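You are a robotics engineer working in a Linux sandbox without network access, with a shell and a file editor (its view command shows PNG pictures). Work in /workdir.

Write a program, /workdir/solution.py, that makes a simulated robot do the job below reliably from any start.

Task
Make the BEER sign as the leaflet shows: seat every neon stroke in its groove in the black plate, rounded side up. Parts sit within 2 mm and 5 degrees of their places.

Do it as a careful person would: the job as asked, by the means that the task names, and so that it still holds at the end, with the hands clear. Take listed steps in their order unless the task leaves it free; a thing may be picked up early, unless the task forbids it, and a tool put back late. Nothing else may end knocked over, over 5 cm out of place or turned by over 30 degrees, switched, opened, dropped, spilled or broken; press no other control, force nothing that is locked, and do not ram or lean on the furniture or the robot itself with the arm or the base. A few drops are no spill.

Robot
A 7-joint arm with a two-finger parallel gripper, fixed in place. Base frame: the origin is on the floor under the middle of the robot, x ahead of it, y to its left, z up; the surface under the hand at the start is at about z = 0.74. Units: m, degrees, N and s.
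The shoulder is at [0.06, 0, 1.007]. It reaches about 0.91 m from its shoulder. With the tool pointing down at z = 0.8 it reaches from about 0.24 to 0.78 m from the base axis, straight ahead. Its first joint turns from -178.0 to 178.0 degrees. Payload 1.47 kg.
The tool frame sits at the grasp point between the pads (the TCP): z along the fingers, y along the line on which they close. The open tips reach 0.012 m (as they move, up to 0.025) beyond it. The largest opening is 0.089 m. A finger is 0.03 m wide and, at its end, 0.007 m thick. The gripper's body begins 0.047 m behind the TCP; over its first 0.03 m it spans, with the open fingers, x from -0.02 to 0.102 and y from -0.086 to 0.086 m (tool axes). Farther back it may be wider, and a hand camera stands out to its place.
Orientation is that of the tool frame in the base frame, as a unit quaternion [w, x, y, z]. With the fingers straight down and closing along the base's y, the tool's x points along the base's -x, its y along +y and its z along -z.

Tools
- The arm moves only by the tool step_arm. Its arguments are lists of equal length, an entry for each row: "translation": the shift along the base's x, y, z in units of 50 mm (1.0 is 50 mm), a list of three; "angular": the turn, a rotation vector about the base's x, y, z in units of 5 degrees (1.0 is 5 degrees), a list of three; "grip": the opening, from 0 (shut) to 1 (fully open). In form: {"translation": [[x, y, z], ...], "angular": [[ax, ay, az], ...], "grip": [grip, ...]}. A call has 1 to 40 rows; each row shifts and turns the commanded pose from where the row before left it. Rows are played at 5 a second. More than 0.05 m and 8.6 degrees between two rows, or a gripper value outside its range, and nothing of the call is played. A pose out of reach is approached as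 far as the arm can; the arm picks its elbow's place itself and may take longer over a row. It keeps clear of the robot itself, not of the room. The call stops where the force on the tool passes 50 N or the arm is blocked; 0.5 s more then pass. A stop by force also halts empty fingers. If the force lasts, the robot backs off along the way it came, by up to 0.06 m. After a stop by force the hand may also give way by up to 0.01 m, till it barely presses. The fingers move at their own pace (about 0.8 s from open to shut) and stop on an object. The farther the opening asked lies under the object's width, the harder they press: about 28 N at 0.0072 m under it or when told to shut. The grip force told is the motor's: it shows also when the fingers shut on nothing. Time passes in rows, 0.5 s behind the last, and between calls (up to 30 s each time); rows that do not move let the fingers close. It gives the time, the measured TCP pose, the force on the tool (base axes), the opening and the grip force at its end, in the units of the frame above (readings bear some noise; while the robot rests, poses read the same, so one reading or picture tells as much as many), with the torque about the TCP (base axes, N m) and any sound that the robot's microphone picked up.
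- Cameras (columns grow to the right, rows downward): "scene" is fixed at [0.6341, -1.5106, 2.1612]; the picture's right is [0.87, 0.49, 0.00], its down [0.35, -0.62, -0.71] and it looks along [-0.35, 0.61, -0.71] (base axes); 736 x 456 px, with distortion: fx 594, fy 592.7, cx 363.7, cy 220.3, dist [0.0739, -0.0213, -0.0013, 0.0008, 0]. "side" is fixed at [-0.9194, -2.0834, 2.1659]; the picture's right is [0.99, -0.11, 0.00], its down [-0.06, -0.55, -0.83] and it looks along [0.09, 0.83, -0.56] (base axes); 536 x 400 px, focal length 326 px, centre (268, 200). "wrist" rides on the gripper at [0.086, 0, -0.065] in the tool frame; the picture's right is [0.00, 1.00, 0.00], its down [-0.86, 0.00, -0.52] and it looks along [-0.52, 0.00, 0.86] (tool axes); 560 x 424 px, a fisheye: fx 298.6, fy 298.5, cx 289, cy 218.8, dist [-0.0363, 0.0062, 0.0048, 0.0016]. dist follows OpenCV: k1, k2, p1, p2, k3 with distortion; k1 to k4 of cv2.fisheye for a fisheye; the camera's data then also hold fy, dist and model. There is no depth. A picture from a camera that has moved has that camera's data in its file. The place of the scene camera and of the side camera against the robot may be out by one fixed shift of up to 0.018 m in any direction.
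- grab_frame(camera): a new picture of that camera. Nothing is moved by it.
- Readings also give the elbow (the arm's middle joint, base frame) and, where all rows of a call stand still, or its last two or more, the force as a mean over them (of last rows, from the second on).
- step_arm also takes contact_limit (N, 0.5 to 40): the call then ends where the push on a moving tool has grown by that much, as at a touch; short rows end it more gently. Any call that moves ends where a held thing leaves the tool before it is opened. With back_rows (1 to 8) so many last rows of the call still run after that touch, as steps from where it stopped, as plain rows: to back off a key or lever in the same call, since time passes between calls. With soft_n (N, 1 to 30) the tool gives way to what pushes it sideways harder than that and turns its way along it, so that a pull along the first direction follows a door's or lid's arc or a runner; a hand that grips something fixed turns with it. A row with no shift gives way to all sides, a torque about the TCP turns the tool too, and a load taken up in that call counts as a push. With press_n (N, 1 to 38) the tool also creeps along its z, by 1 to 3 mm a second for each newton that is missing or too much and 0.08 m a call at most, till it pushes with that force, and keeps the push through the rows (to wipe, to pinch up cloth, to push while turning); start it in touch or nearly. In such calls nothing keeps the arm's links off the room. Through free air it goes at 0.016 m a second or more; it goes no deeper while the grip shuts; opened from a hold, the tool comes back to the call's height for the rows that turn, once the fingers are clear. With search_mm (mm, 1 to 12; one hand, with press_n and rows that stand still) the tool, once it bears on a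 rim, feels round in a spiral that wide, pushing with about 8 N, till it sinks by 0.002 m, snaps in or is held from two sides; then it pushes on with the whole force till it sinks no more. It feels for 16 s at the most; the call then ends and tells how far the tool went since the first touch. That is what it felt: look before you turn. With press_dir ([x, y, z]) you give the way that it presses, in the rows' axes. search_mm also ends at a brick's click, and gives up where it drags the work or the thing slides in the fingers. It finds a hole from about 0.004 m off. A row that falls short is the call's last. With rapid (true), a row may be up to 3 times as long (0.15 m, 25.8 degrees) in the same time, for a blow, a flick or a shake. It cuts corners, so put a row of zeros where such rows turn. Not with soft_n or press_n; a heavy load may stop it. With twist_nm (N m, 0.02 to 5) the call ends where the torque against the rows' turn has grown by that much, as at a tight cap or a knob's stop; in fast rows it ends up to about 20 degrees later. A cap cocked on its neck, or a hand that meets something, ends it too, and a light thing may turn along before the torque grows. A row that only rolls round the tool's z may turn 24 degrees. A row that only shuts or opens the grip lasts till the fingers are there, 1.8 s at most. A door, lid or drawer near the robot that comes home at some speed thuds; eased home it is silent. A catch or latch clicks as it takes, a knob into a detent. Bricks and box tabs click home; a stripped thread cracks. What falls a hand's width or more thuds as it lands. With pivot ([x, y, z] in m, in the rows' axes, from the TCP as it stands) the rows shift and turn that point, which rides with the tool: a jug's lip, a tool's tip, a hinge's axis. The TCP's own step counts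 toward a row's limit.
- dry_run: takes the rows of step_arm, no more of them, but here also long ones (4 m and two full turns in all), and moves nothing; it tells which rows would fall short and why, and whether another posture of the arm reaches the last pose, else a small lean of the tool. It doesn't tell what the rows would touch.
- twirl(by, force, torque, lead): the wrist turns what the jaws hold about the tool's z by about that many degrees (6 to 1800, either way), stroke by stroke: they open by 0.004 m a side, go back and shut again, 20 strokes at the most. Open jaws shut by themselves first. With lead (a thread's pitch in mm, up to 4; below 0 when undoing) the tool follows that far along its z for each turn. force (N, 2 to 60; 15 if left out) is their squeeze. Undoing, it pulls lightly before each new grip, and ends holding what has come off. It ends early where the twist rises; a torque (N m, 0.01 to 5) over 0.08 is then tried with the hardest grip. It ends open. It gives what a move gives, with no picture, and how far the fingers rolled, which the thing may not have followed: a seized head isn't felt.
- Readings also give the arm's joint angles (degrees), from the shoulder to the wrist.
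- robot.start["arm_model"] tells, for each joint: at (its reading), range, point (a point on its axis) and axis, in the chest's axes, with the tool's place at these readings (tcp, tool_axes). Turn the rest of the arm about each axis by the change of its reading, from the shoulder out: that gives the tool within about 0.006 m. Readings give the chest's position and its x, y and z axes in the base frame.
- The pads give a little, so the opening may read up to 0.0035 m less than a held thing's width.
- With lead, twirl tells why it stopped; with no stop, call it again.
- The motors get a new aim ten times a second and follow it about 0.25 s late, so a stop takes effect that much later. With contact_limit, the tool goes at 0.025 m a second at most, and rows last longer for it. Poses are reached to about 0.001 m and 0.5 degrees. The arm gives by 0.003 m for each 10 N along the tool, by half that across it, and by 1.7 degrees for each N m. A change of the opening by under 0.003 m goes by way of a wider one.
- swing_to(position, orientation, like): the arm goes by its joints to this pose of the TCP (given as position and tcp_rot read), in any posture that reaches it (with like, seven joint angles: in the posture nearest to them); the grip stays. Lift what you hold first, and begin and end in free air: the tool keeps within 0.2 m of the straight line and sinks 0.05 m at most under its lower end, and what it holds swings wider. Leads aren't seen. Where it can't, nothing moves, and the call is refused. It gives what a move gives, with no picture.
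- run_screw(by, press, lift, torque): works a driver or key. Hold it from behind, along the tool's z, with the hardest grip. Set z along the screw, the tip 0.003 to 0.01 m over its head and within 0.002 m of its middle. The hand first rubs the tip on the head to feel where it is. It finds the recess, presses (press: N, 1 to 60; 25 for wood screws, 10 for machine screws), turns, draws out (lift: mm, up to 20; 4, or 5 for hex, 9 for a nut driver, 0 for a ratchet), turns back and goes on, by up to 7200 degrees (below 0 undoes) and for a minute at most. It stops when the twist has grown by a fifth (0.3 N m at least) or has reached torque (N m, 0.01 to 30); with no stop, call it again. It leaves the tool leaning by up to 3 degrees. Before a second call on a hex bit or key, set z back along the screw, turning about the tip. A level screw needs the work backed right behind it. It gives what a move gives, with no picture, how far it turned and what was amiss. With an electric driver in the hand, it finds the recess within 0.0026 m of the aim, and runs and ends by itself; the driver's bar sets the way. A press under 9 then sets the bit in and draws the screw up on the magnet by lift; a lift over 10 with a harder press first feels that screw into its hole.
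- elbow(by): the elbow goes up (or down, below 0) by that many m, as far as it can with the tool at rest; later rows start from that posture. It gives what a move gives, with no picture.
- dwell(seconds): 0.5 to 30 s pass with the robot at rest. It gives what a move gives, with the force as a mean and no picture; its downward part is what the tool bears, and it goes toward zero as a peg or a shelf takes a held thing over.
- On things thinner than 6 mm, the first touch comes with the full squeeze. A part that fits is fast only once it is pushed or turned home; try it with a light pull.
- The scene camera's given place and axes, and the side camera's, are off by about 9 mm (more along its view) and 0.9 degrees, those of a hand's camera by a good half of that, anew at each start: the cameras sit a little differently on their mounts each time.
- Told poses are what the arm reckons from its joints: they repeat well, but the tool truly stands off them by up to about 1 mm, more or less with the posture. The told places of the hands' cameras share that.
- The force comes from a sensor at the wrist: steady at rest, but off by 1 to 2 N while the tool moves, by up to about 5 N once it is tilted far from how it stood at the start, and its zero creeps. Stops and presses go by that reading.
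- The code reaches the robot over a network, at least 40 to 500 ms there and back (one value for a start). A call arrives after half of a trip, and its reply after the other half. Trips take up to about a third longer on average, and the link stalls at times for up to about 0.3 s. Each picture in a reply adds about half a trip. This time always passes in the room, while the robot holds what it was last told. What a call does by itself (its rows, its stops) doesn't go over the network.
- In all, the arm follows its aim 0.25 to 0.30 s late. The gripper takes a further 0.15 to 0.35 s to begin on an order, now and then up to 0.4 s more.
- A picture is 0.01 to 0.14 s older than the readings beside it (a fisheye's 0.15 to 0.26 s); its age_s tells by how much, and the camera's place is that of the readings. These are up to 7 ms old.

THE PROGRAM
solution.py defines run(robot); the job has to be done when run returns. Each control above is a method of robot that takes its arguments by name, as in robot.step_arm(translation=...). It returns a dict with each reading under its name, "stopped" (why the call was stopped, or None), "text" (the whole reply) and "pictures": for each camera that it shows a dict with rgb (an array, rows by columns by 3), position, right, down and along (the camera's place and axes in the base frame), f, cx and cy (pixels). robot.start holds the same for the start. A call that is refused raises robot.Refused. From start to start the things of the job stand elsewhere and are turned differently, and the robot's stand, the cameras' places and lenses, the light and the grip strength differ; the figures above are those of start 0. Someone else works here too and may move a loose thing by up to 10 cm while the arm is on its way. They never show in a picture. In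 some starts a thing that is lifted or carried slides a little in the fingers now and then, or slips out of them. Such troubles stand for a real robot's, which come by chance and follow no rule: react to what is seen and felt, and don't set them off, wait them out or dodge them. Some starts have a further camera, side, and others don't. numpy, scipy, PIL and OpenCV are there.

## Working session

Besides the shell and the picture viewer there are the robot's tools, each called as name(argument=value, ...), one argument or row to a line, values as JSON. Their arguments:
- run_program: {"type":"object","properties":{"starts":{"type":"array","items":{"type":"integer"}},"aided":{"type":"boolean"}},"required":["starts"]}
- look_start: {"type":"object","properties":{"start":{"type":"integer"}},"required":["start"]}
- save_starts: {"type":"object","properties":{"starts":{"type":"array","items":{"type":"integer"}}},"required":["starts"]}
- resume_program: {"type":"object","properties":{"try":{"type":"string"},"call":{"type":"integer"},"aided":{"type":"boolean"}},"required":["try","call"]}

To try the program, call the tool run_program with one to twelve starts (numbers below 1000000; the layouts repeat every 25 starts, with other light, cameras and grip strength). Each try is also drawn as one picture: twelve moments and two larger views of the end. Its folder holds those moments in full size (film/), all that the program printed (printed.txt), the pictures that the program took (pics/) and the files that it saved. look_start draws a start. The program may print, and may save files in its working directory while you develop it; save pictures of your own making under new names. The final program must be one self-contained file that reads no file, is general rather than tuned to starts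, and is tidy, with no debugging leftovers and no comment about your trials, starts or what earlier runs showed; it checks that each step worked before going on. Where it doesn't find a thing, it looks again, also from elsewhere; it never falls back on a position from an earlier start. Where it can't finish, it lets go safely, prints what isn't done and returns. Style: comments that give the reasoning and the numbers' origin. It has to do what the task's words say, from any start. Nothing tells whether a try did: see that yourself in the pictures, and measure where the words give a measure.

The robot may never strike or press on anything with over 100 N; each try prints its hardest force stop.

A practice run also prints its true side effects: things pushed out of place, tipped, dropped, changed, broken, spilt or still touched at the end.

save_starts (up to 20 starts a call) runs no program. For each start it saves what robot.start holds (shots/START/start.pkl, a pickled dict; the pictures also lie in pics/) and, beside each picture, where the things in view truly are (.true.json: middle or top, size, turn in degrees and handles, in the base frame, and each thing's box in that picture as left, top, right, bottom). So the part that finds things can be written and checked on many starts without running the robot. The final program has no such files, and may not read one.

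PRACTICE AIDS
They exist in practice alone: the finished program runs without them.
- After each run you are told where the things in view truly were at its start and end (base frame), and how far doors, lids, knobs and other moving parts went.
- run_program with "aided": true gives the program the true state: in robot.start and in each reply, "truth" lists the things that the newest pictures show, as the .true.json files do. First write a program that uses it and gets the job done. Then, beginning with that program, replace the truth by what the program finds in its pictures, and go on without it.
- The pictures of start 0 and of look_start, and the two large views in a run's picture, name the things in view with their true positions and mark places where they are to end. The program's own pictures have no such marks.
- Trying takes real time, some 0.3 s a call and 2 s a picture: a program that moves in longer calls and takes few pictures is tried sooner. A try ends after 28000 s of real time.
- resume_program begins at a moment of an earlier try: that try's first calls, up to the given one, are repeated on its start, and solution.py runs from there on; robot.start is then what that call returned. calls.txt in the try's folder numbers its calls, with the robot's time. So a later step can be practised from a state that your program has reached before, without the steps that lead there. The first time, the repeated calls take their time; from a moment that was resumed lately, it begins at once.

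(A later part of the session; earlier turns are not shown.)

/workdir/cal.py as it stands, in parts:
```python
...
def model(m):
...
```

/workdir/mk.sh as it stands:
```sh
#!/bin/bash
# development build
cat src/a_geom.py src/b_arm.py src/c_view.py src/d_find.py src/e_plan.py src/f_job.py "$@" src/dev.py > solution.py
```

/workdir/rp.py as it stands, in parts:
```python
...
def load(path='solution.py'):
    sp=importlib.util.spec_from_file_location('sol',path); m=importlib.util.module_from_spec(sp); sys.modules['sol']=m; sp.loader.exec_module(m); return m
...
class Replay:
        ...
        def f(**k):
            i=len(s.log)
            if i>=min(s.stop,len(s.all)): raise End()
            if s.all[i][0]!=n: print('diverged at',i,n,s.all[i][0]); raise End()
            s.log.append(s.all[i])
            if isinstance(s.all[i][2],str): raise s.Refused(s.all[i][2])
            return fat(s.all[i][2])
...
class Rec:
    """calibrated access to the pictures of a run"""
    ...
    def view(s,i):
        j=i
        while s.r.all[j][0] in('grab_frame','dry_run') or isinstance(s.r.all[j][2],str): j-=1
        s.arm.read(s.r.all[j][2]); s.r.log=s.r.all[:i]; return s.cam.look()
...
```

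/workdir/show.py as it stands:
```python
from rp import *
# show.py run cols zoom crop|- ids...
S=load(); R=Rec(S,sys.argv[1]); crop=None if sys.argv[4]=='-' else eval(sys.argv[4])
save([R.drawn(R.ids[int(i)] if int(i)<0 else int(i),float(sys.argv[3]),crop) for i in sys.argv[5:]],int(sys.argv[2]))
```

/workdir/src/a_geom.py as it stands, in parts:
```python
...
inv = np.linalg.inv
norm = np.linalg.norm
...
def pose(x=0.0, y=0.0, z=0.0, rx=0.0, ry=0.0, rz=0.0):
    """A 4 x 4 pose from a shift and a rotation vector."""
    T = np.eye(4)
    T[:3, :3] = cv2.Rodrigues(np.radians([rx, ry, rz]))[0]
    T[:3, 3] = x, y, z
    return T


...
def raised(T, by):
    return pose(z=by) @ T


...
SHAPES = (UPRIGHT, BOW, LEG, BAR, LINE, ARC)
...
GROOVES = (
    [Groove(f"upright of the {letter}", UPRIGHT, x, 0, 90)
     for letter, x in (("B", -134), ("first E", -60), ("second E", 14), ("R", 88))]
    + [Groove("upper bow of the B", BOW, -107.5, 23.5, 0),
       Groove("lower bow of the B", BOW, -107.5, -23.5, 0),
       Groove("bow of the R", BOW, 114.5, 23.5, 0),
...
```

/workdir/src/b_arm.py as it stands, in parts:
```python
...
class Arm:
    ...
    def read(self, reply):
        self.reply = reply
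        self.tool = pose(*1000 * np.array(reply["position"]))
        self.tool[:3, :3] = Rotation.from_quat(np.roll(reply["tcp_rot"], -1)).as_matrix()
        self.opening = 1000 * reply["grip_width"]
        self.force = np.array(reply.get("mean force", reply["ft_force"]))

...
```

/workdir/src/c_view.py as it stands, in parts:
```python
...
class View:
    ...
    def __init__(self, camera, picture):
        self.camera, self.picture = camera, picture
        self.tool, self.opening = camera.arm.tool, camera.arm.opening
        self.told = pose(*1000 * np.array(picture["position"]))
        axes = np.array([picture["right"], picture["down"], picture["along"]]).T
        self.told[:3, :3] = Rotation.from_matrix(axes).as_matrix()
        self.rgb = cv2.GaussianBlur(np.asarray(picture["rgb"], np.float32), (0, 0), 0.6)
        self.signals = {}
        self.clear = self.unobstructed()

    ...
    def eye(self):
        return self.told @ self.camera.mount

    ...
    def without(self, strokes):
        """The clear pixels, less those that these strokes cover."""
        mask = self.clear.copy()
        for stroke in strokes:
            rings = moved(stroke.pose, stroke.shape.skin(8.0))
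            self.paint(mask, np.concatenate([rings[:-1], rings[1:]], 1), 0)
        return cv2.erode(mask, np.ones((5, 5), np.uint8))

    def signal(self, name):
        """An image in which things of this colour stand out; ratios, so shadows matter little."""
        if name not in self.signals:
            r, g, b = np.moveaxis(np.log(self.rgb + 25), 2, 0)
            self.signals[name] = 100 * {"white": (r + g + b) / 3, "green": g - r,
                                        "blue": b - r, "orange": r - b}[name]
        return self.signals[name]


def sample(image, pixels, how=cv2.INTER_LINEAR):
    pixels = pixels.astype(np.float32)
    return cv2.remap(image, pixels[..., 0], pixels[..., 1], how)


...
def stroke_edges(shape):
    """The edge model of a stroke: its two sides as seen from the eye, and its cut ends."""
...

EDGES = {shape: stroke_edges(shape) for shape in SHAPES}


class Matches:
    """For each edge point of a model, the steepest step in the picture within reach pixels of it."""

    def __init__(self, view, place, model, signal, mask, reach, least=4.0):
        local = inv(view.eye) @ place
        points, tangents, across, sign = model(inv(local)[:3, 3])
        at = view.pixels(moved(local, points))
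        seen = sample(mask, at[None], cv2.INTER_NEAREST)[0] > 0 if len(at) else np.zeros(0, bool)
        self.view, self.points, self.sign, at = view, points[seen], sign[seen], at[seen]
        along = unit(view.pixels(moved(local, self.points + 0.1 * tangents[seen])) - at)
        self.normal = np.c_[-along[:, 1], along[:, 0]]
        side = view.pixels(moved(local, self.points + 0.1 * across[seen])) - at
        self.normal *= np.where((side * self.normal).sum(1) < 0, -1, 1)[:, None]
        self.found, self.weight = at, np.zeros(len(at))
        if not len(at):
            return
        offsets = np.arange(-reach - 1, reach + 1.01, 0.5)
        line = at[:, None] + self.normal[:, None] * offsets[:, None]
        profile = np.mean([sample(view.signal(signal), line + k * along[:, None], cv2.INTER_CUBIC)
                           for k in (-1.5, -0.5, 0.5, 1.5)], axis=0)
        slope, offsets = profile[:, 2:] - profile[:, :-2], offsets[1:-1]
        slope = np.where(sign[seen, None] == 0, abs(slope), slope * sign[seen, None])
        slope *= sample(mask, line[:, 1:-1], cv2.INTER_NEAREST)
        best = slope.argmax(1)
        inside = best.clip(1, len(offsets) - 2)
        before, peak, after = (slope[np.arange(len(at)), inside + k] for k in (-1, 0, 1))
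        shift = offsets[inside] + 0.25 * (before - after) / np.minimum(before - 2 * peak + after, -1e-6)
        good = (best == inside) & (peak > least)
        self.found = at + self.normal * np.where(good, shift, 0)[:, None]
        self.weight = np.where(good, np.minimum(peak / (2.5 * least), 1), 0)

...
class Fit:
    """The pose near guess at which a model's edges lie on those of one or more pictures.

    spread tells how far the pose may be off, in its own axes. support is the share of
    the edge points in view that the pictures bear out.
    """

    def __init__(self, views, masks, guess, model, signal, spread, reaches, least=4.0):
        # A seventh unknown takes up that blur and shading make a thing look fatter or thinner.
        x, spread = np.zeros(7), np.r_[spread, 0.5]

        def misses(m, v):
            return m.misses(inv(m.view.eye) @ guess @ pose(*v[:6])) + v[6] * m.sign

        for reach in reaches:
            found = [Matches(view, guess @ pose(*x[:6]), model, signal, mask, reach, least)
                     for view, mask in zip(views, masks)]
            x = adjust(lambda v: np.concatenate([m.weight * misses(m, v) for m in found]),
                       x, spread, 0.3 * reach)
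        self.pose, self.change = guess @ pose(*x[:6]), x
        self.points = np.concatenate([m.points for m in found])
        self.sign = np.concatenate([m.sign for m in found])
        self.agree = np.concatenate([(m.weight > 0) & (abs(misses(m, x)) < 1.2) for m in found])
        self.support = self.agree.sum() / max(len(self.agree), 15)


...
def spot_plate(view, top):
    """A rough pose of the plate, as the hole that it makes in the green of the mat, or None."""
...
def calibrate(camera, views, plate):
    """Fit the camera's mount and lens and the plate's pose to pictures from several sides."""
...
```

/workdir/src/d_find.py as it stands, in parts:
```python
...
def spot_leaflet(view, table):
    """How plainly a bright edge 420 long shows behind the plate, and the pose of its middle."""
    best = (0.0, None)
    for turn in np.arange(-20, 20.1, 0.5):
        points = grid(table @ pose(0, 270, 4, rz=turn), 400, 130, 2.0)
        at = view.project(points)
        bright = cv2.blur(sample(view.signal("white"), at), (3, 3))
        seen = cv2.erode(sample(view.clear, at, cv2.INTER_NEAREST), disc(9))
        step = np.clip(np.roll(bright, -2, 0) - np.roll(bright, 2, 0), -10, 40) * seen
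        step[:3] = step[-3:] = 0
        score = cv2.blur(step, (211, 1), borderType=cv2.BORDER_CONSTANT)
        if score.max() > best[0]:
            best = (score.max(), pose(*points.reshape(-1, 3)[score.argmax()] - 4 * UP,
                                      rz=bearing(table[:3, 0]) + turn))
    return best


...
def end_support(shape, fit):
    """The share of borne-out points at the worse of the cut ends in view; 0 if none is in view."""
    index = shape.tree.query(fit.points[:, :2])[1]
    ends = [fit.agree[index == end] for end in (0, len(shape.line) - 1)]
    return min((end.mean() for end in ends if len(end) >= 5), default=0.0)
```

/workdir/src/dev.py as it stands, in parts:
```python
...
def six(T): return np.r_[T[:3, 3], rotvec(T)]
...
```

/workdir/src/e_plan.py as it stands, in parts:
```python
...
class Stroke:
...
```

View /workdir/v/a.png

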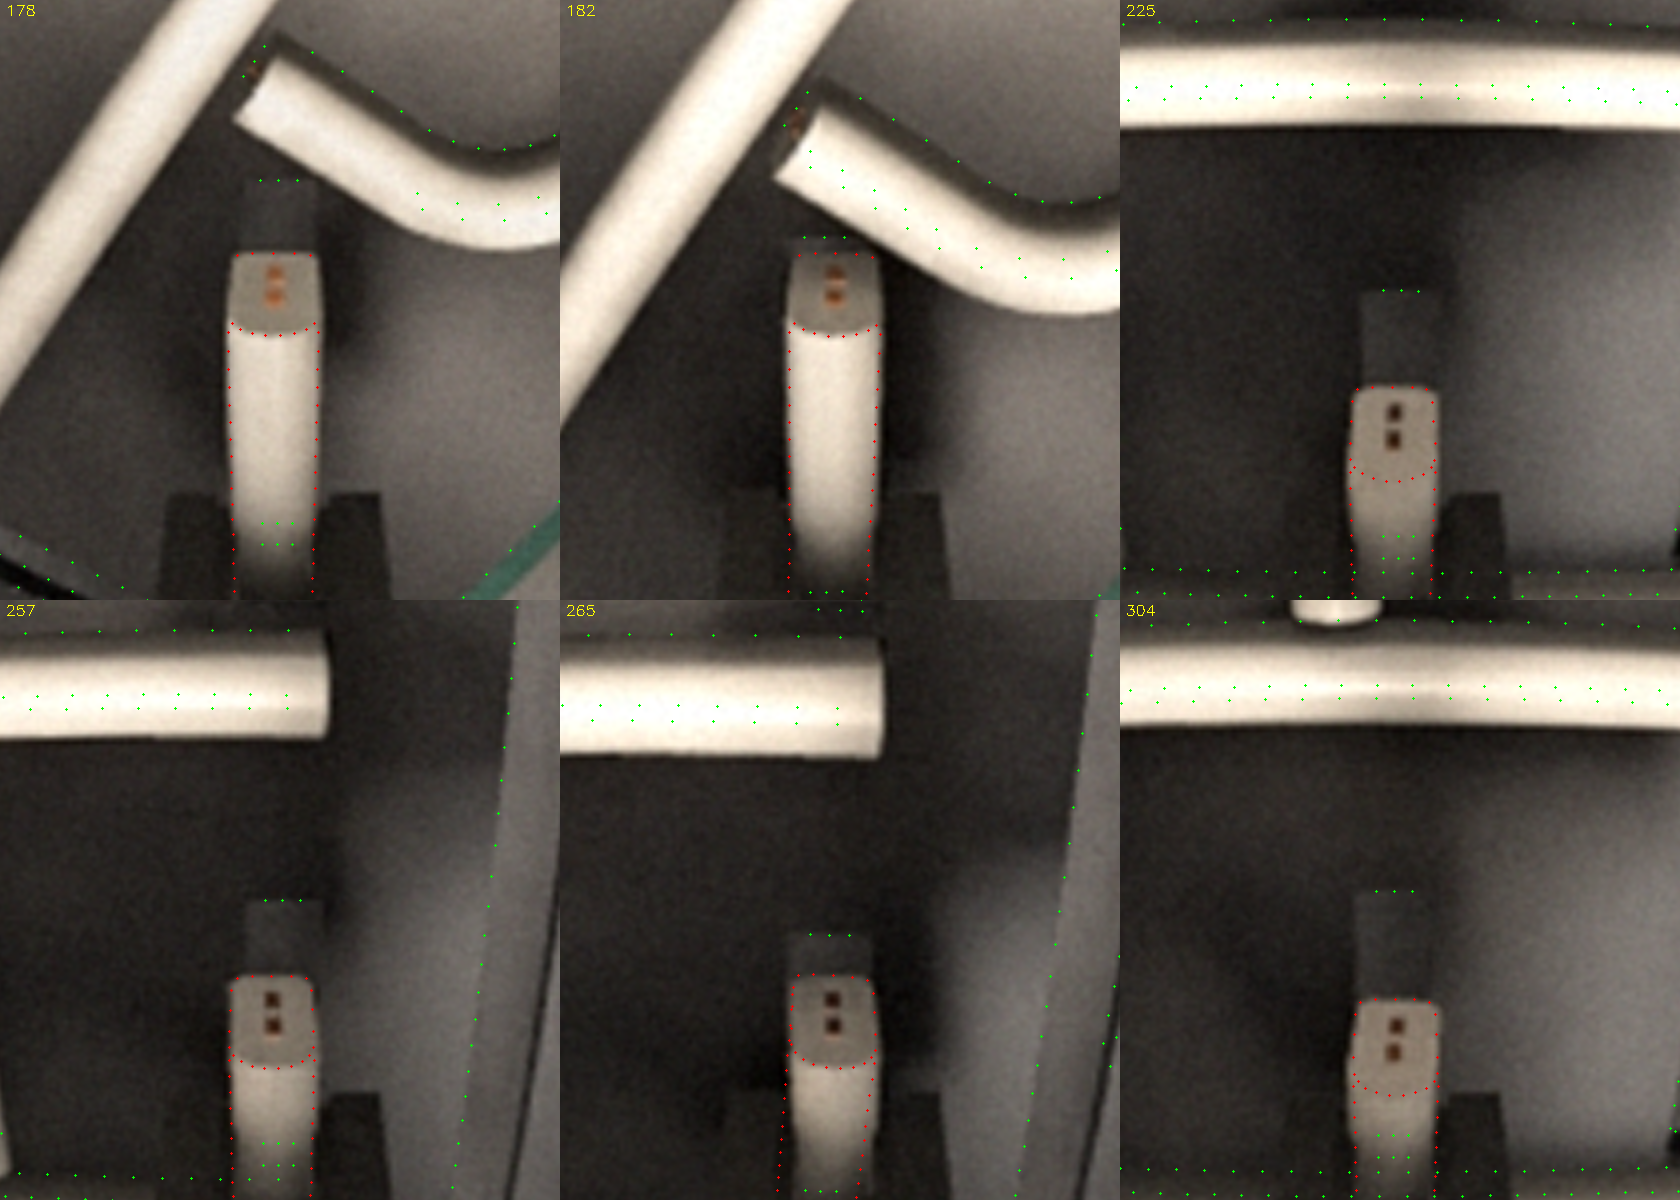

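```bash
cd /workdir && python3 - <<'EOF'
s=open('src/c_view.py').read()
a=s.index("    def signal(self, name):"); b=s.index("def sample(")
s=s[:a].rstrip()+"\n\n\n"+s[b:]
s=s.replace("        self.signals = {}\n","")
s=s.replace('''        profile = np.mean([sample(view.signal(signal), line + k * along[:, None], cv2.INTER_CUBIC)
                           for k in (-1.5, -0.5, 0.5, 1.5)], axis=0)
''','''        rgb = np.mean([sample(view.rgb, line + k * along[:, None], cv2.INTER_CUBIC)
                       for k in (-1.5, -0.5, 0.5, 1.5)], axis=0)
        # In percent of the brightness there, so that shadows matter little.
        profile = 100 * (rgb @ SIGNALS[signal]) / (rgb.mean((1, 2))[:, None] + 25)
''')
s=s.replace('''EDGES = {shape: stroke_edges(shape) for shape in SHAPES}
''','''EDGES = {shape: stroke_edges(shape) for shape in SHAPES}
# The mix of red, green and blue in which things of each colour stand out.
SIGNALS = {"white": np.ones(3) / 3, "green": np.array([-1.0, 1, 0]),
           "blue": np.array([-1.0, 0, 1]), "orange": np.array([1.0, 0, -1])}
''')
s=s.replace('''    spread tells how far the pose may be off, in its own axes. support is the share of
    the edge points in view that the pictures bear out.''','''    spread tells how far it may be shifted along and turned about the axes of pivot, a frame
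    on the model. support is the share of the edge points in view that the pictures bear out.''')
s=s.replace("spread, reaches, least=4.0):","spread, reaches, least=4.0, pivot=np.eye(4)):")
s=s.replace('''        def misses(m, v):
            return m.misses(inv(m.view.eye) @ guess @ pose(*v[:6])) + v[6] * m.sign
''','''        def place(v):
            return guess @ pivot @ pose(*v[:6]) @ inv(pivot)

        def misses(m, v):
            return m.misses(inv(m.view.eye) @ place(v)) + v[6] * m.sign
''').replace("Matches(view, guess @ pose(*x[:6]), model","Matches(view, place(x), model").replace("self.pose, self.change = guess @ pose(*x[:6]), x","self.pose, self.change = place(x), x")
open('src/c_view.py','w').write(s)
s=open('src/d_find.py').read()
s=s.replace('''cv2.blur(sample(view.signal("white"), at), (3, 3))''','''cv2.blur(100 * np.log(sample(view.rgb, at).mean(2) + 25), (3, 3))''')
open('src/d_find.py','w').write(s)
EOF
./mk.sh
cat > t8.py <<'EOF'
from rp import *
S=load(); globals().update({k:v for k,v in vars(S).items() if not k.startswith('__')})
for d in sys.argv[1:]:
    R=Rec(S,d); print(six(R.plate),six(R.cam.mount),R.cam.lens)
    V=[R.view(i) for i in R.ids[:7]]; z=R.plate[2,3]
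    p,sup=calibrate(R.cam,V,spot_plate(V[0],752)); print(six(p),six(R.cam.mount),R.cam.lens,sup)
    R.cam.mount=inv(V[1].told)@raised(V[1].told@R.cam.mount,z-p[2,3]); p[2,3]=z
    pl={n[0] for n in R.notes if n[1]=='plate'}; F=[n for n in R.notes if n[1]=='fit']
    for a,b in zip(F,F[1:]):
        if a[0] not in pl and b[0] in pl:
            sh=[h for h in SHAPES if h.name==a[2][0]][0]
            v=R.view(a[0]); f=Fit([v],[v.clear],a[2][1],EDGES[sh],sh.colour,(4,4,.05,.05,.05,6),(3,2,2),2.0)
            R.arm.read(R.r.all[a[0]+3][2]); held=inv(R.arm.tool)@f.pose
            v=R.view(b[0]); g=Fit([v],[v.clear],v.tool@held,EDGES[sh],sh.colour,(3,2,.1,4,.2,.4 if sh.straight else 2),(8,5,3,2),pivot=inv(held)@pose(z=21))
            print(b[0],sh.name,f.change[6].round(2),round(f.support,2),'|',g.change[[0,1,3,5,6]],round(g.support,2),round(end_support(sh,g),2))
EOF
python3 t8.py 008_start0 008_start4
```

```text
[ 460.82 -118.23  752.12   -0.04   -0.03  -89.9 ] [-0.12  2.42 -7.09 -0.05  0.38 -0.12] [-0.19  0.62  0.87  0.02]
[ 460.84 -118.2   751.82   -0.05   -0.02  -89.91] [-0.12  2.25 -6.86 -0.04  0.43 -0.11] [ 0.06  0.86  0.82 -0.04] 0.882906544101554
52 upright 0.02 1.0 | [-0.71 -0.22 -0.45 -0.07 -0.35] 0.83 0.92
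70 upright 0.05 0.98 | [-1.17 -0.47  0.01  0.23 -0.33] 0.84 0.92
88 upright 0.04 1.0 | [-1.34 -0.18 -0.48 -0.07 -0.36] 0.85 0.92
106 upright -0.1 0.97 | [-0.83 -1.13 -0.06 -0.19 -0.35] 0.87 0.92
124 bow 0.08 0.91 | [ 0.21 -0.85  0.5  -0.31 -0.09] 0.88 0.67
142 bow 0.08 0.76 | [ 2.13 -1.13  0.19 -2.25 -0.13] 0.74 0.0
160 bow 0.04 0.81 | [ 0.57 -0.7  -0.12  0.27 -0.17] 0.89 1.0
178 leg -0.03 1.0 | [-0.51 -0.51 -0.47 -0.01 -0.24] 0.89 0.5
210 bar -0.06 0.97 | [ 0.62 -0.27  0.99  0.08  0.08] 0.88 0.84
225 bar -0.09 0.98 | [ 0.59 -1.54 -1.81  0.06 -0.06] 0.69 0.61
257 bar 0.06 0.92 | [ 1.53 -1.25  2.03 -0.02 -0.35] 0.91 0.9
289 bar -0.17 1.0 | [ 0.68 -0.92  1.12  0.   -0.29] 0.88 0.84
304 bar -0.0 1.0 | [-1.05 -0.27 -0.97 -0.02 -0.11] 0.52 0.43
319 bar -0.02 0.97 | [ 1.67 -0.59 -0.23  0.04  0.02] 0.88 0.67
334 line 0.14 1.0 | [-0.19 -0.15 -0.03  0.01  0.2 ] 1.0 1.0
352 line 0.12 1.0 | [ 0.21 -0.65 -0.   -0.1   0.09] 1.0 1.0
370 arc 0.83 0.66 | [-0.3  -0.93  1.41  0.66  0.08] 0.92 1.0
403 arc 0.48 0.74 | [-0.85 -1.09  0.47  0.2  -0.09] 0.94 1.0
[557.89 -19.87 751.92   0.02   0.1  -89.78] [ 5.48 -0.91 -2.87 -0.13  0.07  0.1 ] [-1.14  0.25  0.5   0.02]
[557.94 -19.84 751.45  -0.     0.11 -89.78] [ 5.45 -1.15 -2.61 -0.1   0.11  0.1 ] [-0.7   0.43  0.38 -0.04] 0.8923737916219119
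52 upright 0.08 1.0 | [-0.23  0.34 -3.97 -0.2  -0.34] 0.95 0.92
99 upright -0.11 0.98 | [ -0.21   0.01 -17.08  -0.47  -0.64] 0.86 0.59
134 upright -0.02 1.0 | [-0.22  0.57 -0.26 -0.24 -0.17] 0.98 0.92
229 bow 0.03 0.76 | [-0.25 -0.27  0.15 -0.33 -0.01] 0.64 0.62
258 bow 0.08 0.78 | [ 0.6  -0.13  0.19 -1.07 -0.22] 0.7 0.12
304 bow 0.06 0.77 | [ 0.25 -0.14  0.31 -0.43 -0.21] 0.6 0.69
333 leg 0.19 0.96 | [-0.37  0.37  0.33 -0.12 -0.1 ] 0.94 0.9
348 bar 0.04 0.95 | [ 1.23 -0.33 -0.14  0.4  -0.03] 0.73 0.29
363 bar 0.04 0.95 | [ 1.68 -0.04 -1.69  0.45  0.21] 0.68 0.17
395 bar 0.01 0.97 | [ 1.49 -0.56 -0.24  0.37  0.08] 0.87 0.33
410 bar 0.01 0.98 | [ 1.1   0.09 -0.22 -0.08 -0.08] 0.68 0.76
425 bar 0.02 0.98 | [-1.17  0.72 -4.78 -0.12 -0.15] 0.6 0.61
440 bar 0.0 1.0 | [ 0.15 -0.77  1.67 -0.2   0.01] 0.69 0.84
455 line 0.29 1.0 | [ 0.45  0.71 -0.01 -0.25 -0.05] 0.93 1.0
490 line 0.15 1.0 | [ 0.98  0.19 -0.06  0.27 -0.09] 0.95 1.0
508 arc 0.89 0.79 | [-0.25  1.75  4.74  0.54  0.31] 0.82 1.0
543 arc 0.81 0.77 | [ 1.64  1.21 -1.01 -1.1   0.09] 0.91 1.0
```

```bash
cd /workdir && grep -v '^$' runs/008_start4/printed.txt | sed 's/  */ /g' | sed 's/plate \[.*//; s/push.*proud/push/' | cut -c1-250 | awk -F'[][]' '$2>44 && $2<345'
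```

```text
[46] look [-0.07 -0.43 0.02 -0.13] 1.0 1.0
[49] grip 8.3 8.0 [-0.44 0.04 0.01 0.16 0. 0.03]
[52] hand [-1.42 -0.61 0.26 -1.47] 0.86 0.92 
[54] push 0.09 [-0.4 -0.2 1. ]
[62] press [-0.6 -0.65]
[62] upright of the first E cost 0.32 at [-271. -30.] lean [ 0. -0.] twist -73
[64] look [-0.68 -0.58 -0.16 -0.34] 0.98 0.92
[67] grip 8.1 8.0 [-0.36 0.16 -0.09 0.02 -0.16 -0.01]
[69] SETBACK the stroke slipped out
 [70] stopped in row 1: the held thing left the tool; the commanded pose is now the measured one
[91] survey 10 missing ['upright'] [('arc', 31.2)]
[91] upright of the first E cost 0.33 at [-304. 110.] lean [ 0. -0.] twist -74
[93] look [-0.4 -1.53 0.12 -0.32] 0.97 0.75
[96] grip 8.1 8.0 [-0.17 -1.35 1.2 0.56 0.13 -0.32]
[99] hand [-1.45 -0.38 -2.52 -0.43] 0.51 0.38 
[101] push 20.98 [ 0.1 -0.3 1.9]
[103] hand [-0.68 -0.89 -2.85 -0.09] 0.4 0.23 
[105] push 14.19 [-0.9 -0.1 2.3]
[107] hand [-0.35 0.99 2.39 0.05] 0.46 0.23 
[109] push 14.35 [-1.5 0. 3. ]
[111] hand [-1.02 -0.19 -0.1 -0.05] 0.42 0.15 
[113] push 14.55 [-0.2 0. 2.5]
[115] hand [-0.05 -0.12 -0.01 -0.29] 0.43 0.15 
[117] push 14.49 [0.1 0.3 2.9]
[118] NOT SEATED
[126] press [-0.3 -0.45]
[126] upright of the second E cost 1.25 at [-198. 201.] lean [-0. -0.] twist -65
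[128] look [-0.1 -0.78 -0.04 -0.23] 1.0 1.0
[131] grip 8.1 8.0 [-0.15 0.2 -0.79 -0.34 -0.13 -0.1 ]
[134] hand [-1.24 -0.57 0.34 -0.64] 0.97 0.92 
[136] push -0.05 [-0.1 -0.3 1.5]
[144] press [-0.61 -0.55]
[144] SETBACK no stroke for it can be taken
[166] survey 10 missing ['upright'] [('arc', 31.4)]
[166] SETBACK no stroke for it can be taken
[188] survey 10 missing [] [('upright', 1.3), ('arc', 30.3)]
[188] SETBACK no stroke for it can be taken
[210] survey 10 missing ['upright'] [('upright', 2.7), ('arc', 31.1)]
[210] upper bow of the B cost 11.61 at [-321. 168.] lean [ 4. -15.] twist 9
[212] look [-0.57 -0.48 -1.13 -0.29] 1.0 1.0
[215] grip 42.9 43.0 [ 1.3 -0.29 -0.78 0.14 0.11 -0.14]
[221] upper bow of the B cost 0.16 at [-248. 104.] lean [-0. -0.] twist -52
[223] look [-1.75 -1.26 0.45 -0.15] 0.79 0.85
[226] grip 42.9 43.0 [-0.03 0.04 -0.41 0.14 -0.18 -0.08]
[229] hand [ 1.35 0.39 0.67 -0.01] 0.61 0.62 
[231] push 0.5 [ 0.2 -0.4 1.5]
[239] press [-0.64 -0.61]
[239] lower bow of the B cost 11.64 at [252. 218.] lean [-11. -11.] twist 25
[241] look [-0.22 -0.65 1.37 -0.16] 0.82 1.0
[244] grip 43.2 43.0 [ 0.61 0.73 -0.46 -0.2 0.19 -0.12]
[250] lower bow of the B cost 1.02 at [173. 200.] lean [-0. 0.] twist 19
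[252] look [ 0.42 -2.07 1.27 -0.09] 0.79 0.75
[255] grip 9.9 10.7 [-0.5 -0.26 0.82 0. -0. 0.02]
[258] hand [-0.82 -0.01 0.92 -0.59] 0.71 0.12 
[260] push 4.34 [-0.5 0.1 1.1]
[262] hand [-0.08 0.04 0.17 -0.68] 0.82 0.55 
[264] push 4.21 [-0.6 -0.2 1. ]
[266] hand [ 0.03 0.03 0.06 -0.63] 0.83 0.55 
[268] push 4.44 [-0.7 0.1 1. ]
[270] hand [-0.04 0. -0.04 -0.6 ] 0.83 0.55 
[272] push 4.37 [-0.3 0.2 0.5]
[274] hand [-0.03 0.03 -0.01 -0.65] 0.86 0.55 
[276] push 4.29 [-0.4 0.1 1. ]
[277] NOT SEATED
[285] press [4.42 4.55]
[285] bow of the R cost 13.24 at [-526. 122.] lean [ 29. -14.] twist -26
[287] look [-0.72 1.05 0.48 -0.17] 0.87 1.0
[290] grip 43.2 43.0 [-0.01 -0.67 0.06 -0.24 0.04 0.21]
[296] bow of the R cost 0.11 at [-248. 56.] lean [-0. -0.] twist -43
[298] look [-0.47 -1.2 0.32 -0.12] 0.81 0.86
[301] grip 42.9 43.0 [ 0.17 0.15 -0.96 -0.06 0.11 -0.12]
[304] hand [ 0.77 0.64 0.63 -0.36] 0.61 0.69 
[306] push 0.68 [ 0. -0.3 1.7]
[314] press [-0.45 -0.12]
[314] leg of the R cost 13.9 at [524. 80.] lean [-15. -19.] twist -5
[316] look [-0.04 1.43 0.12 1.81] 0.91 0.14
[319] grip 49.9 50.0 [ 0.17 0.3 0.04 0.13 0.03 -0.17]
[325] leg of the R cost 0.07 at [297. -40.] lean [-0. 0.] twist 33
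[327] look [-0.09 -1.42 -0.17 -0.02] 0.97 0.92
[330] grip 8.1 8.0 [ 0.38 0.34 0.76 0.03 -0.16 -0.22]
[333] hand [ 1.46 0.7 0.12 -0.27] 0.94 0.9 
[335] push -0.15 [-0.8 0.1 1.5]
[340] press [-0.47]
[340] top bar of the first E cost 0.01 at [203. 78.] lean [-0. 0.] twist -10
[342] look [-0.05 0.76 0.39 -0.19] 0.97 1.0
```

```bash
cd /workdir && python3 show.py 008_start4 3 1 - 71 99 103 258 262 -1; python3 - <<'EOF'
import pickle
L=pickle.load(open('/workdir/runs/008_start4/rec.pkl','rb'))
for i in (67,68,69,70):
    r=L[i][2]; print(i,len(L[i][1]['grip']),r['t'],r['position'],r['grip_width'],r['grasp_force'],r['stopped'])
for i in (71,99):
    print([(t['centre'],t['yaw'],t['tilt'],t['foot_top_z']) for t in L[i][2]['truth'] if 'upright' in t['name']])
EOF
```

```text
67 1 132.1 [0.528, 0.2505, 0.771] 0.0081 21.9 None
68 3 133.7 [0.5282, 0.2503, 0.7996] 0.0081 22.3 None
69 18 138.2 [0.5567, 0.0389, 0.7996] 0.0 18.4 None
70 2 139.2 [0.5567, 0.0393, 0.8001] 0.0 18.4 stopped in row 1: the held thing left the tool; the commanded pose is now the measured one
[([0.561, 0.114, 0.755], 180.0, 0, [0.747, 0.763]), ([0.557, 0.038, 0.76], 180.0, 0, [0.752, 0.768]), ([0.76, 0.179, 0.748], -102.0, 0, [0.74, 0.756]), ([0.669, 0.285, 0.748], 99.0, 0, [0.74, 0.756])]
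[([0.561, 0.114, 0.755], 180.0, 0, [0.747, 0.763]), ([0.557, 0.038, 0.76], 180.0, 0, [0.752, 0.768]), ([0.76, 0.179, 0.748], -102.0, 0, [0.74, 0.756]), ([0.559, 0.042, 0.777], 1.0, 1, [0.769, 0.785])]
```

View /workdir/v/a.png

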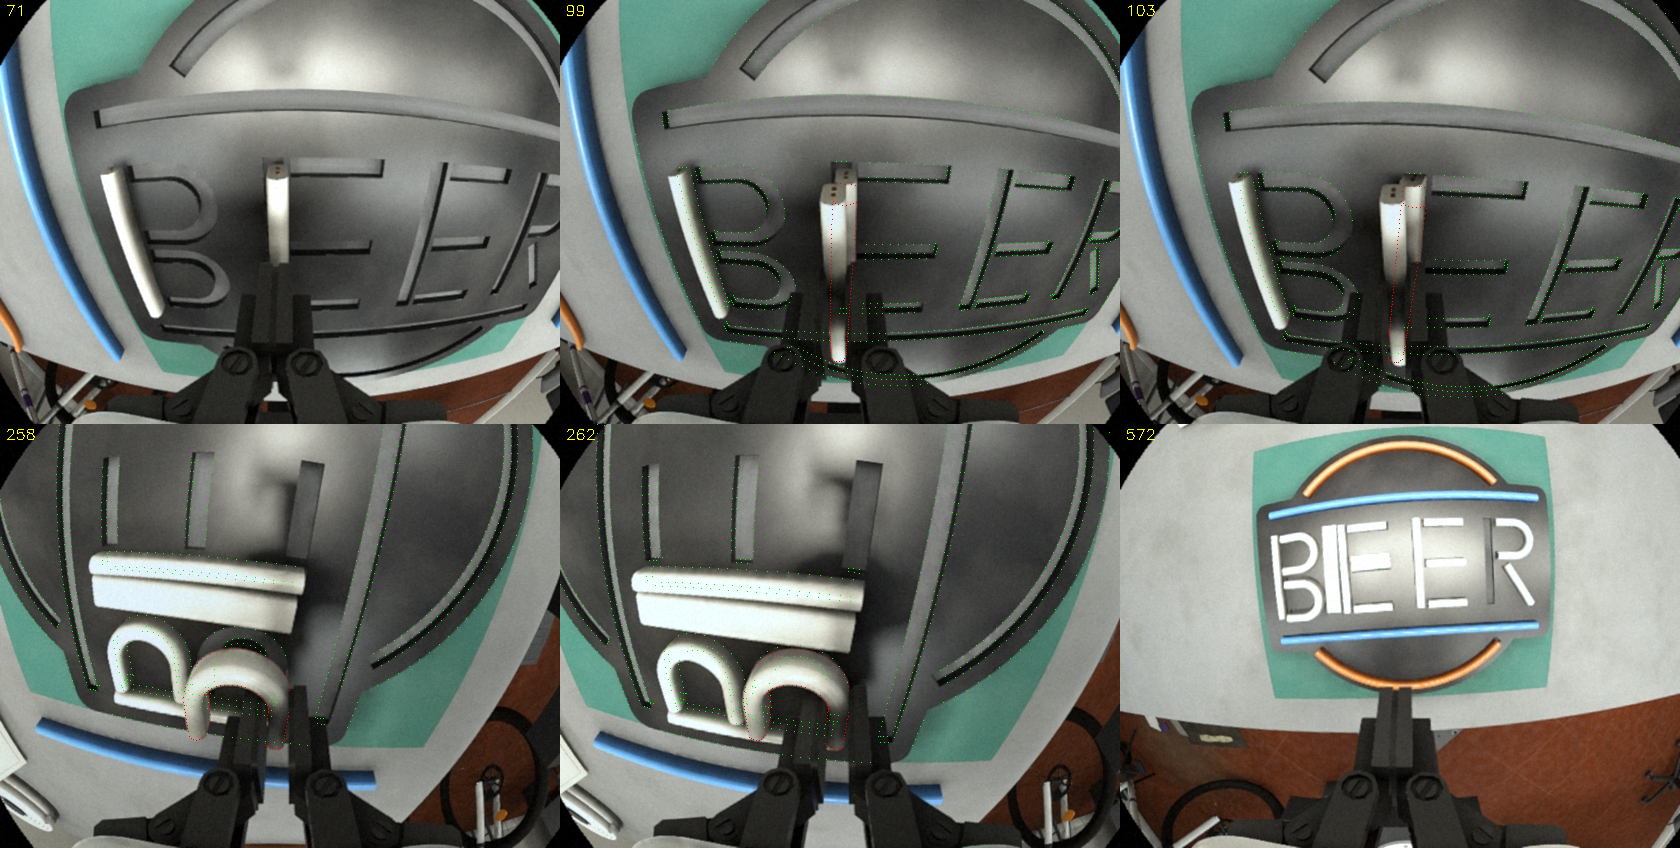

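```bash
cd /workdir && python3 show.py 008_start4 3 3.2 140,190,350,350 229 258 262 && cp v/a.png v/b.png && python3 show.py 008_start0 3 3.2 170,190,380,350 124 142 160 && python3 -c "
import cv2,numpy as np
cv2.imwrite('v/a.png',cv2.resize(np.vstack([cv2.imread('v/b.png'),cv2.imread('v/a.png')]),None,fx=.85,fy=.85,interpolation=cv2.INTER_AREA))"
```

```text
(no output)
```

View /workdir/v/a.png

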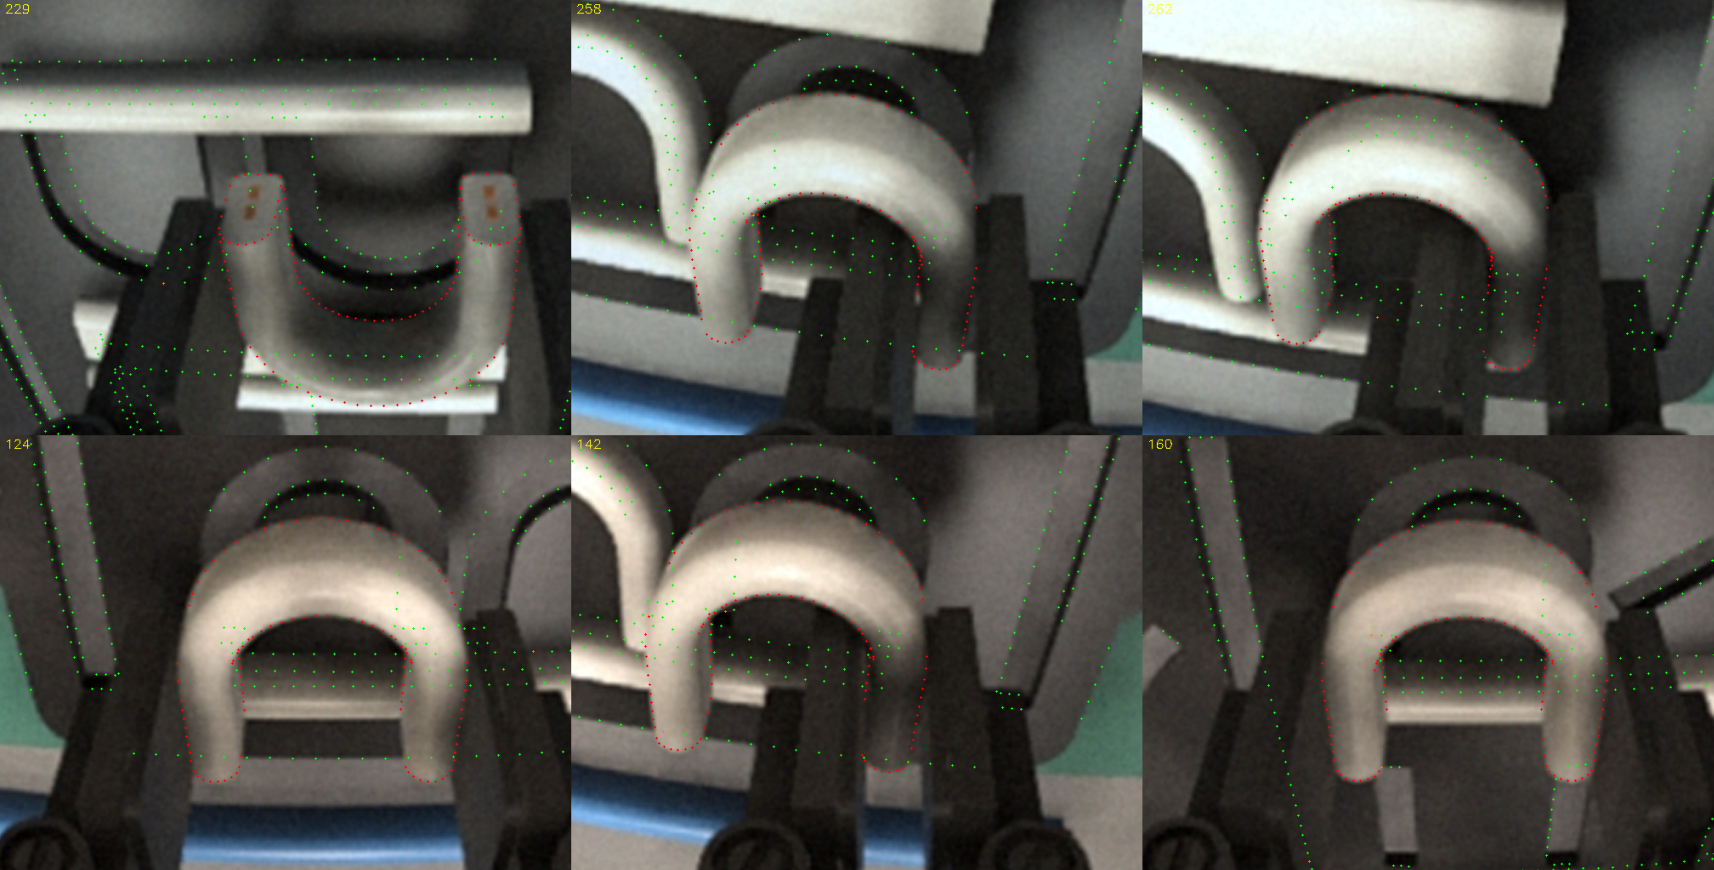

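```bash
cd /workdir && grep -v '^$' runs/008_start4/printed.txt | sed 's/  */ /g' | awk -F'[][]' '$2>225' | grep -E 'push|press|cost' | cut -c1-125 | sed 's/cost.*twist/tw/'
```

```text
[231] push [0.5 0.01 7.44 0.51 0.01 7.46] [1.09 1.11 0.46 1.09 1.11 0.57] proud 0.5 [ 0.2 -0.4 1.5]
[239] press [-0.64 -0.61]
[239] lower bow of the B tw 25
[250] lower bow of the B tw 19
[260] push [ 0.37 -0.05 7.45 0.51 -0.05 7.47] [-0.06 0.67 4.37 0.02 0.67 4.44] proud 4.34 [-0.5 0.1 1.1]
[264] push [0.32 0.56 6.62 0.3 0.56 6.65] [-0.17 0.46 4.22 -0.2 0.46 4.25] proud 4.21 [-0.6 -0.2 1. ]
[268] push [-0.05 -0.72 6.75 -0.11 -0.72 6.79] [-0.15 -0.52 4.45 -0.2 -0.52 4.49] proud 4.44 [-0.7 0.1 1. ]
[272] push [0.63 0.64 6.69 0.63 0.64 6.73] [-0.07 0.88 4.34 -0.03 0.88 4.3 ] proud 4.37 [-0.3 0.2 0.5]
[276] push [0.76 0.19 6.76 0.81 0.19 6.74] [-0.14 0.2 4.26 -0.09 0.2 4.24] proud 4.29 [-0.4 0.1 1. ]
[285] press [4.42 4.55]
[285] bow of the R tw -26
[296] bow of the R tw -43
[306] push [-0.11 1.02 7.36 -0.23 1.02 7.45] [0.48 1.52 0.57 0.36 1.52 0.77] proud 0.68 [ 0. -0.3 1.7]
[314] press [-0.45 -0.12]
[314] leg of the R tw -5
[325] leg of the R tw 33
[335] push [0.06 0.36 7.54 0.06 0.22 7.35] [-0.17 0.84 -0.21 -0.17 0.7 -0.08] proud -0.15 [-0.8 0.1 1.5]
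[340] press [-0.47]
[340] top bar of the first E tw -10
[350] push [-0.15 0.16 6.41 -0.15 -0.1 6.38] [0.32 1.07 0.09 0.32 0.81 0.27] proud 0.19 [-0.1 -0.1 0.3]
[355] press [-0.41]
[355] middle bar of the first E tw 20
[365] push [-0.08 0.27 7.21 -0.08 0.24 7.13] [-0.6 1.1 2.15 -0.6 0.85 2.17] proud 2.16 [-0.3 0.4 1.7]
[369] push [ 0.45 -0.3 7.32 0.45 -0.11 7.34] [0.53 0.1 6.92 0.53 0.4 6.78] proud 6.83 [-0.3 0.1 0. ]
[373] push [-0.25 -0.49 6.93 -0.26 -0.57 7.12] [-0.12 0.21 6.56 -0.12 0.29 6.54] proud 6.55 [-0.5 0.1 0.4]
[377] push [0.27 0.29 7.14 0.27 0.26 7.17] [-0.16 1.46 2.14 -0.16 1.21 2.01] proud 2.06 [2. 0.3 0.5]
[381] push [ 0.05 -0.14 6.94 0.05 -0.2 7.18] [-0.12 0.06 6.87 -0.12 0.17 6.89] proud 6.88 [-1.1 0.4 1.3]
[387] press [-3.14]
[387] bottom bar of the first E tw -32
[397] push [ 0.17 -1.2 6.16 0.17 -1.28 6.06] [ 0.55 1.22 -0.13 0.55 1.14 -0.07] proud -0.1 [-0.3 0.2 1.6]
[402] press [-0.38]
[402] top bar of the second E tw -62
[412] push [ 0.2 0.02 6.69 0.2 -0.13 6.66] [ 0.91 -1.05 -0.07 0.91 -1.09 -0.15] proud -0.12 [-0.5 0.7 1.8]
[417] press [-0.21]
[417] middle bar of the second E tw 73
[427] push [ 0.33 -0.37 6.87 0.33 -0.48 6.8 ] [ 0.92 -1.74 -0.36 0.92 -1.63 -0.38] proud -0.36 [1.5 0.9 1. ]
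[432] press [-0.35]
[432] bottom bar of the second E tw -88
[442] push [0. 0.39 6.45 0. 0.45 6.39] [-0.86 0.82 -0.35 -0.86 0.87 -0.41] proud -0.38 [-0.1 1. 1.8]
[447] press [-0.08]
[447] upper blue line tw 18
[457] push [-0.35 0.17 7.13 -0.35 -0.47 5.51] [ 0. -0.2 3.92 -0.01 -2.43 3.87] proud 3.9 [1.3 0.4 0.4]
[461] push [0.09 0.27 6.65 0.09 1.19 7.56] [-0.1 -0.59 3.97 -0.11 0.34 6.08] proud 4.64 [-0.6 0.1 1.9]
[465] push [-0.06 1.23 6.76 -0.07 0.49 6.04] [ 0.12 -0.14 4.32 0.12 -0.88 5.59] proud 4.73 [-0.6 0. 1.4]
[469] push [-0.26 0.2 6.98 -0.26 1.01 5.86] [-0.06 -0.61 4.34 -0.07 1. 5.19] proud 4.62 [-0.4 0.6 1.2]
[473] push [-0.03 0.51 6.57 -0.03 0.2 7.05] [-0.37 -0.38 3.52 -0.38 -1.09 1.99] proud 3.02 [-1.4 0.4 2. ]
[482] press [ 5.02 -0. ]
[482] lower blue line tw -24
[492] push [0.44 0.28 6.58 0.44 0.24 7.04] [ 0.91 -0.51 -0.37 0.9 -2.14 -0.71] proud -0.48 [-0.8 0.7 1.2]
[500] press [-0.2 -0.62]
[500] upper orange arc tw 33
[510] push [-1.13 0.56 8.63 -1.13 0.63 7.47] [0.33 0.74 4.63 0.33 0.25 4.57] proud 4.6 [-1.1 0.9 1.4]
[514] push [-0.47 0.04 8.19 -0.47 0.43 8.2 ] [-0.62 0.97 8.55 -0.62 1.36 8.27] proud 8.57 [-1.4 0.2 1.7]
[518] push [-0.26 1.12 8.28 -0.26 0.73 8.39] [-0.4 1.19 8.58 -0.4 0.8 8.43] proud 8.41 [-0.8 0.5 1.1]
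[522] push [-0.1 -0. 8.47 -0.1 0.02 8.39] [ 0.39 -0.21 8.72 0.39 -0.46 8.92] proud 8.66 [-0.5 0.7 0.4]
[526] push [-0.09 -0.14 7.7 -0.09 0.94 7.9 ] [-0.18 -0.23 7.91 -0.19 0.86 8.12] proud 8.33 [-0.6 0.4 1. ]
[535] press [-0.43 -0.21]
[535] lower orange arc tw -38
[545] push [-0.42 -0.21 7.09 -0.42 -0.88 6.45] [-0.38 0.23 5.11 -0.38 -0.43 4.73] proud 4.93 [-1.1 0.4 1.1]
[549] push [ 0.65 -0.26 7.72 0.65 0.38 7.1 ] [ 0.68 -0.12 3.28 0.67 0.53 3.47] proud 3.39 [-0.9 0.4 1. ]
[553] push [0.26 0.11 7.07 0.26 0.19 7.3 ] [0.55 0. 3.87 0.55 0.09 4.1 ] proud 4.02 [-1.2 0.5 1.1]
[557] push [-0.63 0.19 7.2 -0.63 -0.11 7.76] [-0.68 0.03 4.17 -0.68 -0.27 4.45] proud 4.35 [-1. 0.6 1.5]
[561] push [ 0.43 0.31 7.14 0.43 -0.11 7.49] [ 0.47 0.16 3.97 0.47 -0.26 4.6 ] proud 4.27 [-1.1 0.5 1. ]
[570] press [-0.37 4.31]
```

```bash
cd /workdir && cat > t9.py <<'EOF'
from rp import *
import copy
S=load(); globals().update({k:v for k,v in vars(S).items() if not k.startswith('__')})
for d,lo,gs in (('008_start0',170,(0,1,2,3,4,5,6)),('008_start4',314,(0,2,4,6))):
    R=Rec(S,d); V=[]
    for i,k,x in R.notes:
        if k=='plate' and i>lo:
            v=R.view(i); v.told=R.plate@inv(x)@v.told; v.m=v.without([Stroke([h for h in SHAPES if h.name==n[2][0]][0],R.plate@inv(x)@n[2][1]) for n in R.notes if n[0]==i and n[1]=='fit']); V.append(v)
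    for g in gs:
        g=GROOVES[g]; W=[v for v in V if norm((v.eye[:3,3]-(R.plate@g.seat)[:3,3])[:2])<150]
        f=Fit(W,[v.m for v in W],R.plate@g.seat,EDGES[g.shape],'white',(2,2,2,.1,.1,2),(3,2,2))
        print(g.name,len(W),f.change,round(f.support,2))
EOF
python3 t9.py
```

```text
Traceback (most recent call last):
  File "/workdir/t9.py", line 11, in <module>
    f=Fit(W,[v.m for v in W],R.plate@g.seat,EDGES[g.shape],'white',(2,2,2,.1,.1,2),(3,2,2))
  File "/workdir/solution.py", line 537, in __init__
    x = adjust(lambda v: np.concatenate([m.weight * misses(m, v) for m in found]),
  File "/workdir/solution.py", line 507, in adjust
    base = misses(x)
  File "/workdir/solution.py", line 537, in <lambda>
    x = adjust(lambda v: np.concatenate([m.weight * misses(m, v) for m in found]),
                         ~~~~~~~~~~~~~~^^^^^^^^^^^^^^^^^^^^^^^^^^^^^^^^^^^^^^^^^^
ValueError: need at least one array to concatenate
```

```bash
cd /workdir && sed -i 's/\[:2\])<150\]/[:2])<200]/; s/^        f=Fit(W/        if not W: continue\n        f=Fit(W/' t9.py && python3 t9.py
```

```text
upright of the B 11 [-0.1  -1.07  0.51  0.    0.   -0.7  -0.24] 0.37
upright of the first E 22 [ 0.69  0.22  0.44  0.01  0.01  0.01 -0.1 ] 0.55
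upright of the second E 24 [ 0.37  0.39  0.79  0.11 -0.05 -0.01  0.63] 0.64
upright of the R 24 [ 0.91 -0.16  1.9  -0.13 -0.03 -0.3   0.9 ] 0.8
upper bow of the B 16 [-0.24 -0.34  0.4  -0.01 -0.02 -0.78 -0.1 ] 0.6
lower bow of the B 16 [-0.05  0.07  0.12  0.01 -0.01  1.21 -0.3 ] 0.66
bow of the R 24 [-0.43 -0.11  0.52 -0.02 -0.07  0.31  0.19] 0.65
upright of the B 12 [ 0.49  0.09  0.27  0.    0.01 -0.16  0.01] 0.45
upright of the second E 27 [ 0.59 -0.09  0.12  0.    0.1   0.63 -0.02] 0.46
upper bow of the B 13 [-0.15 -0.41  0.71  0.01 -0.03  0.18  0.27] 0.48
bow of the R 15 [-0.39 -0.2   0.42  0.02 -0.06  0.32  0.12] 0.64
```

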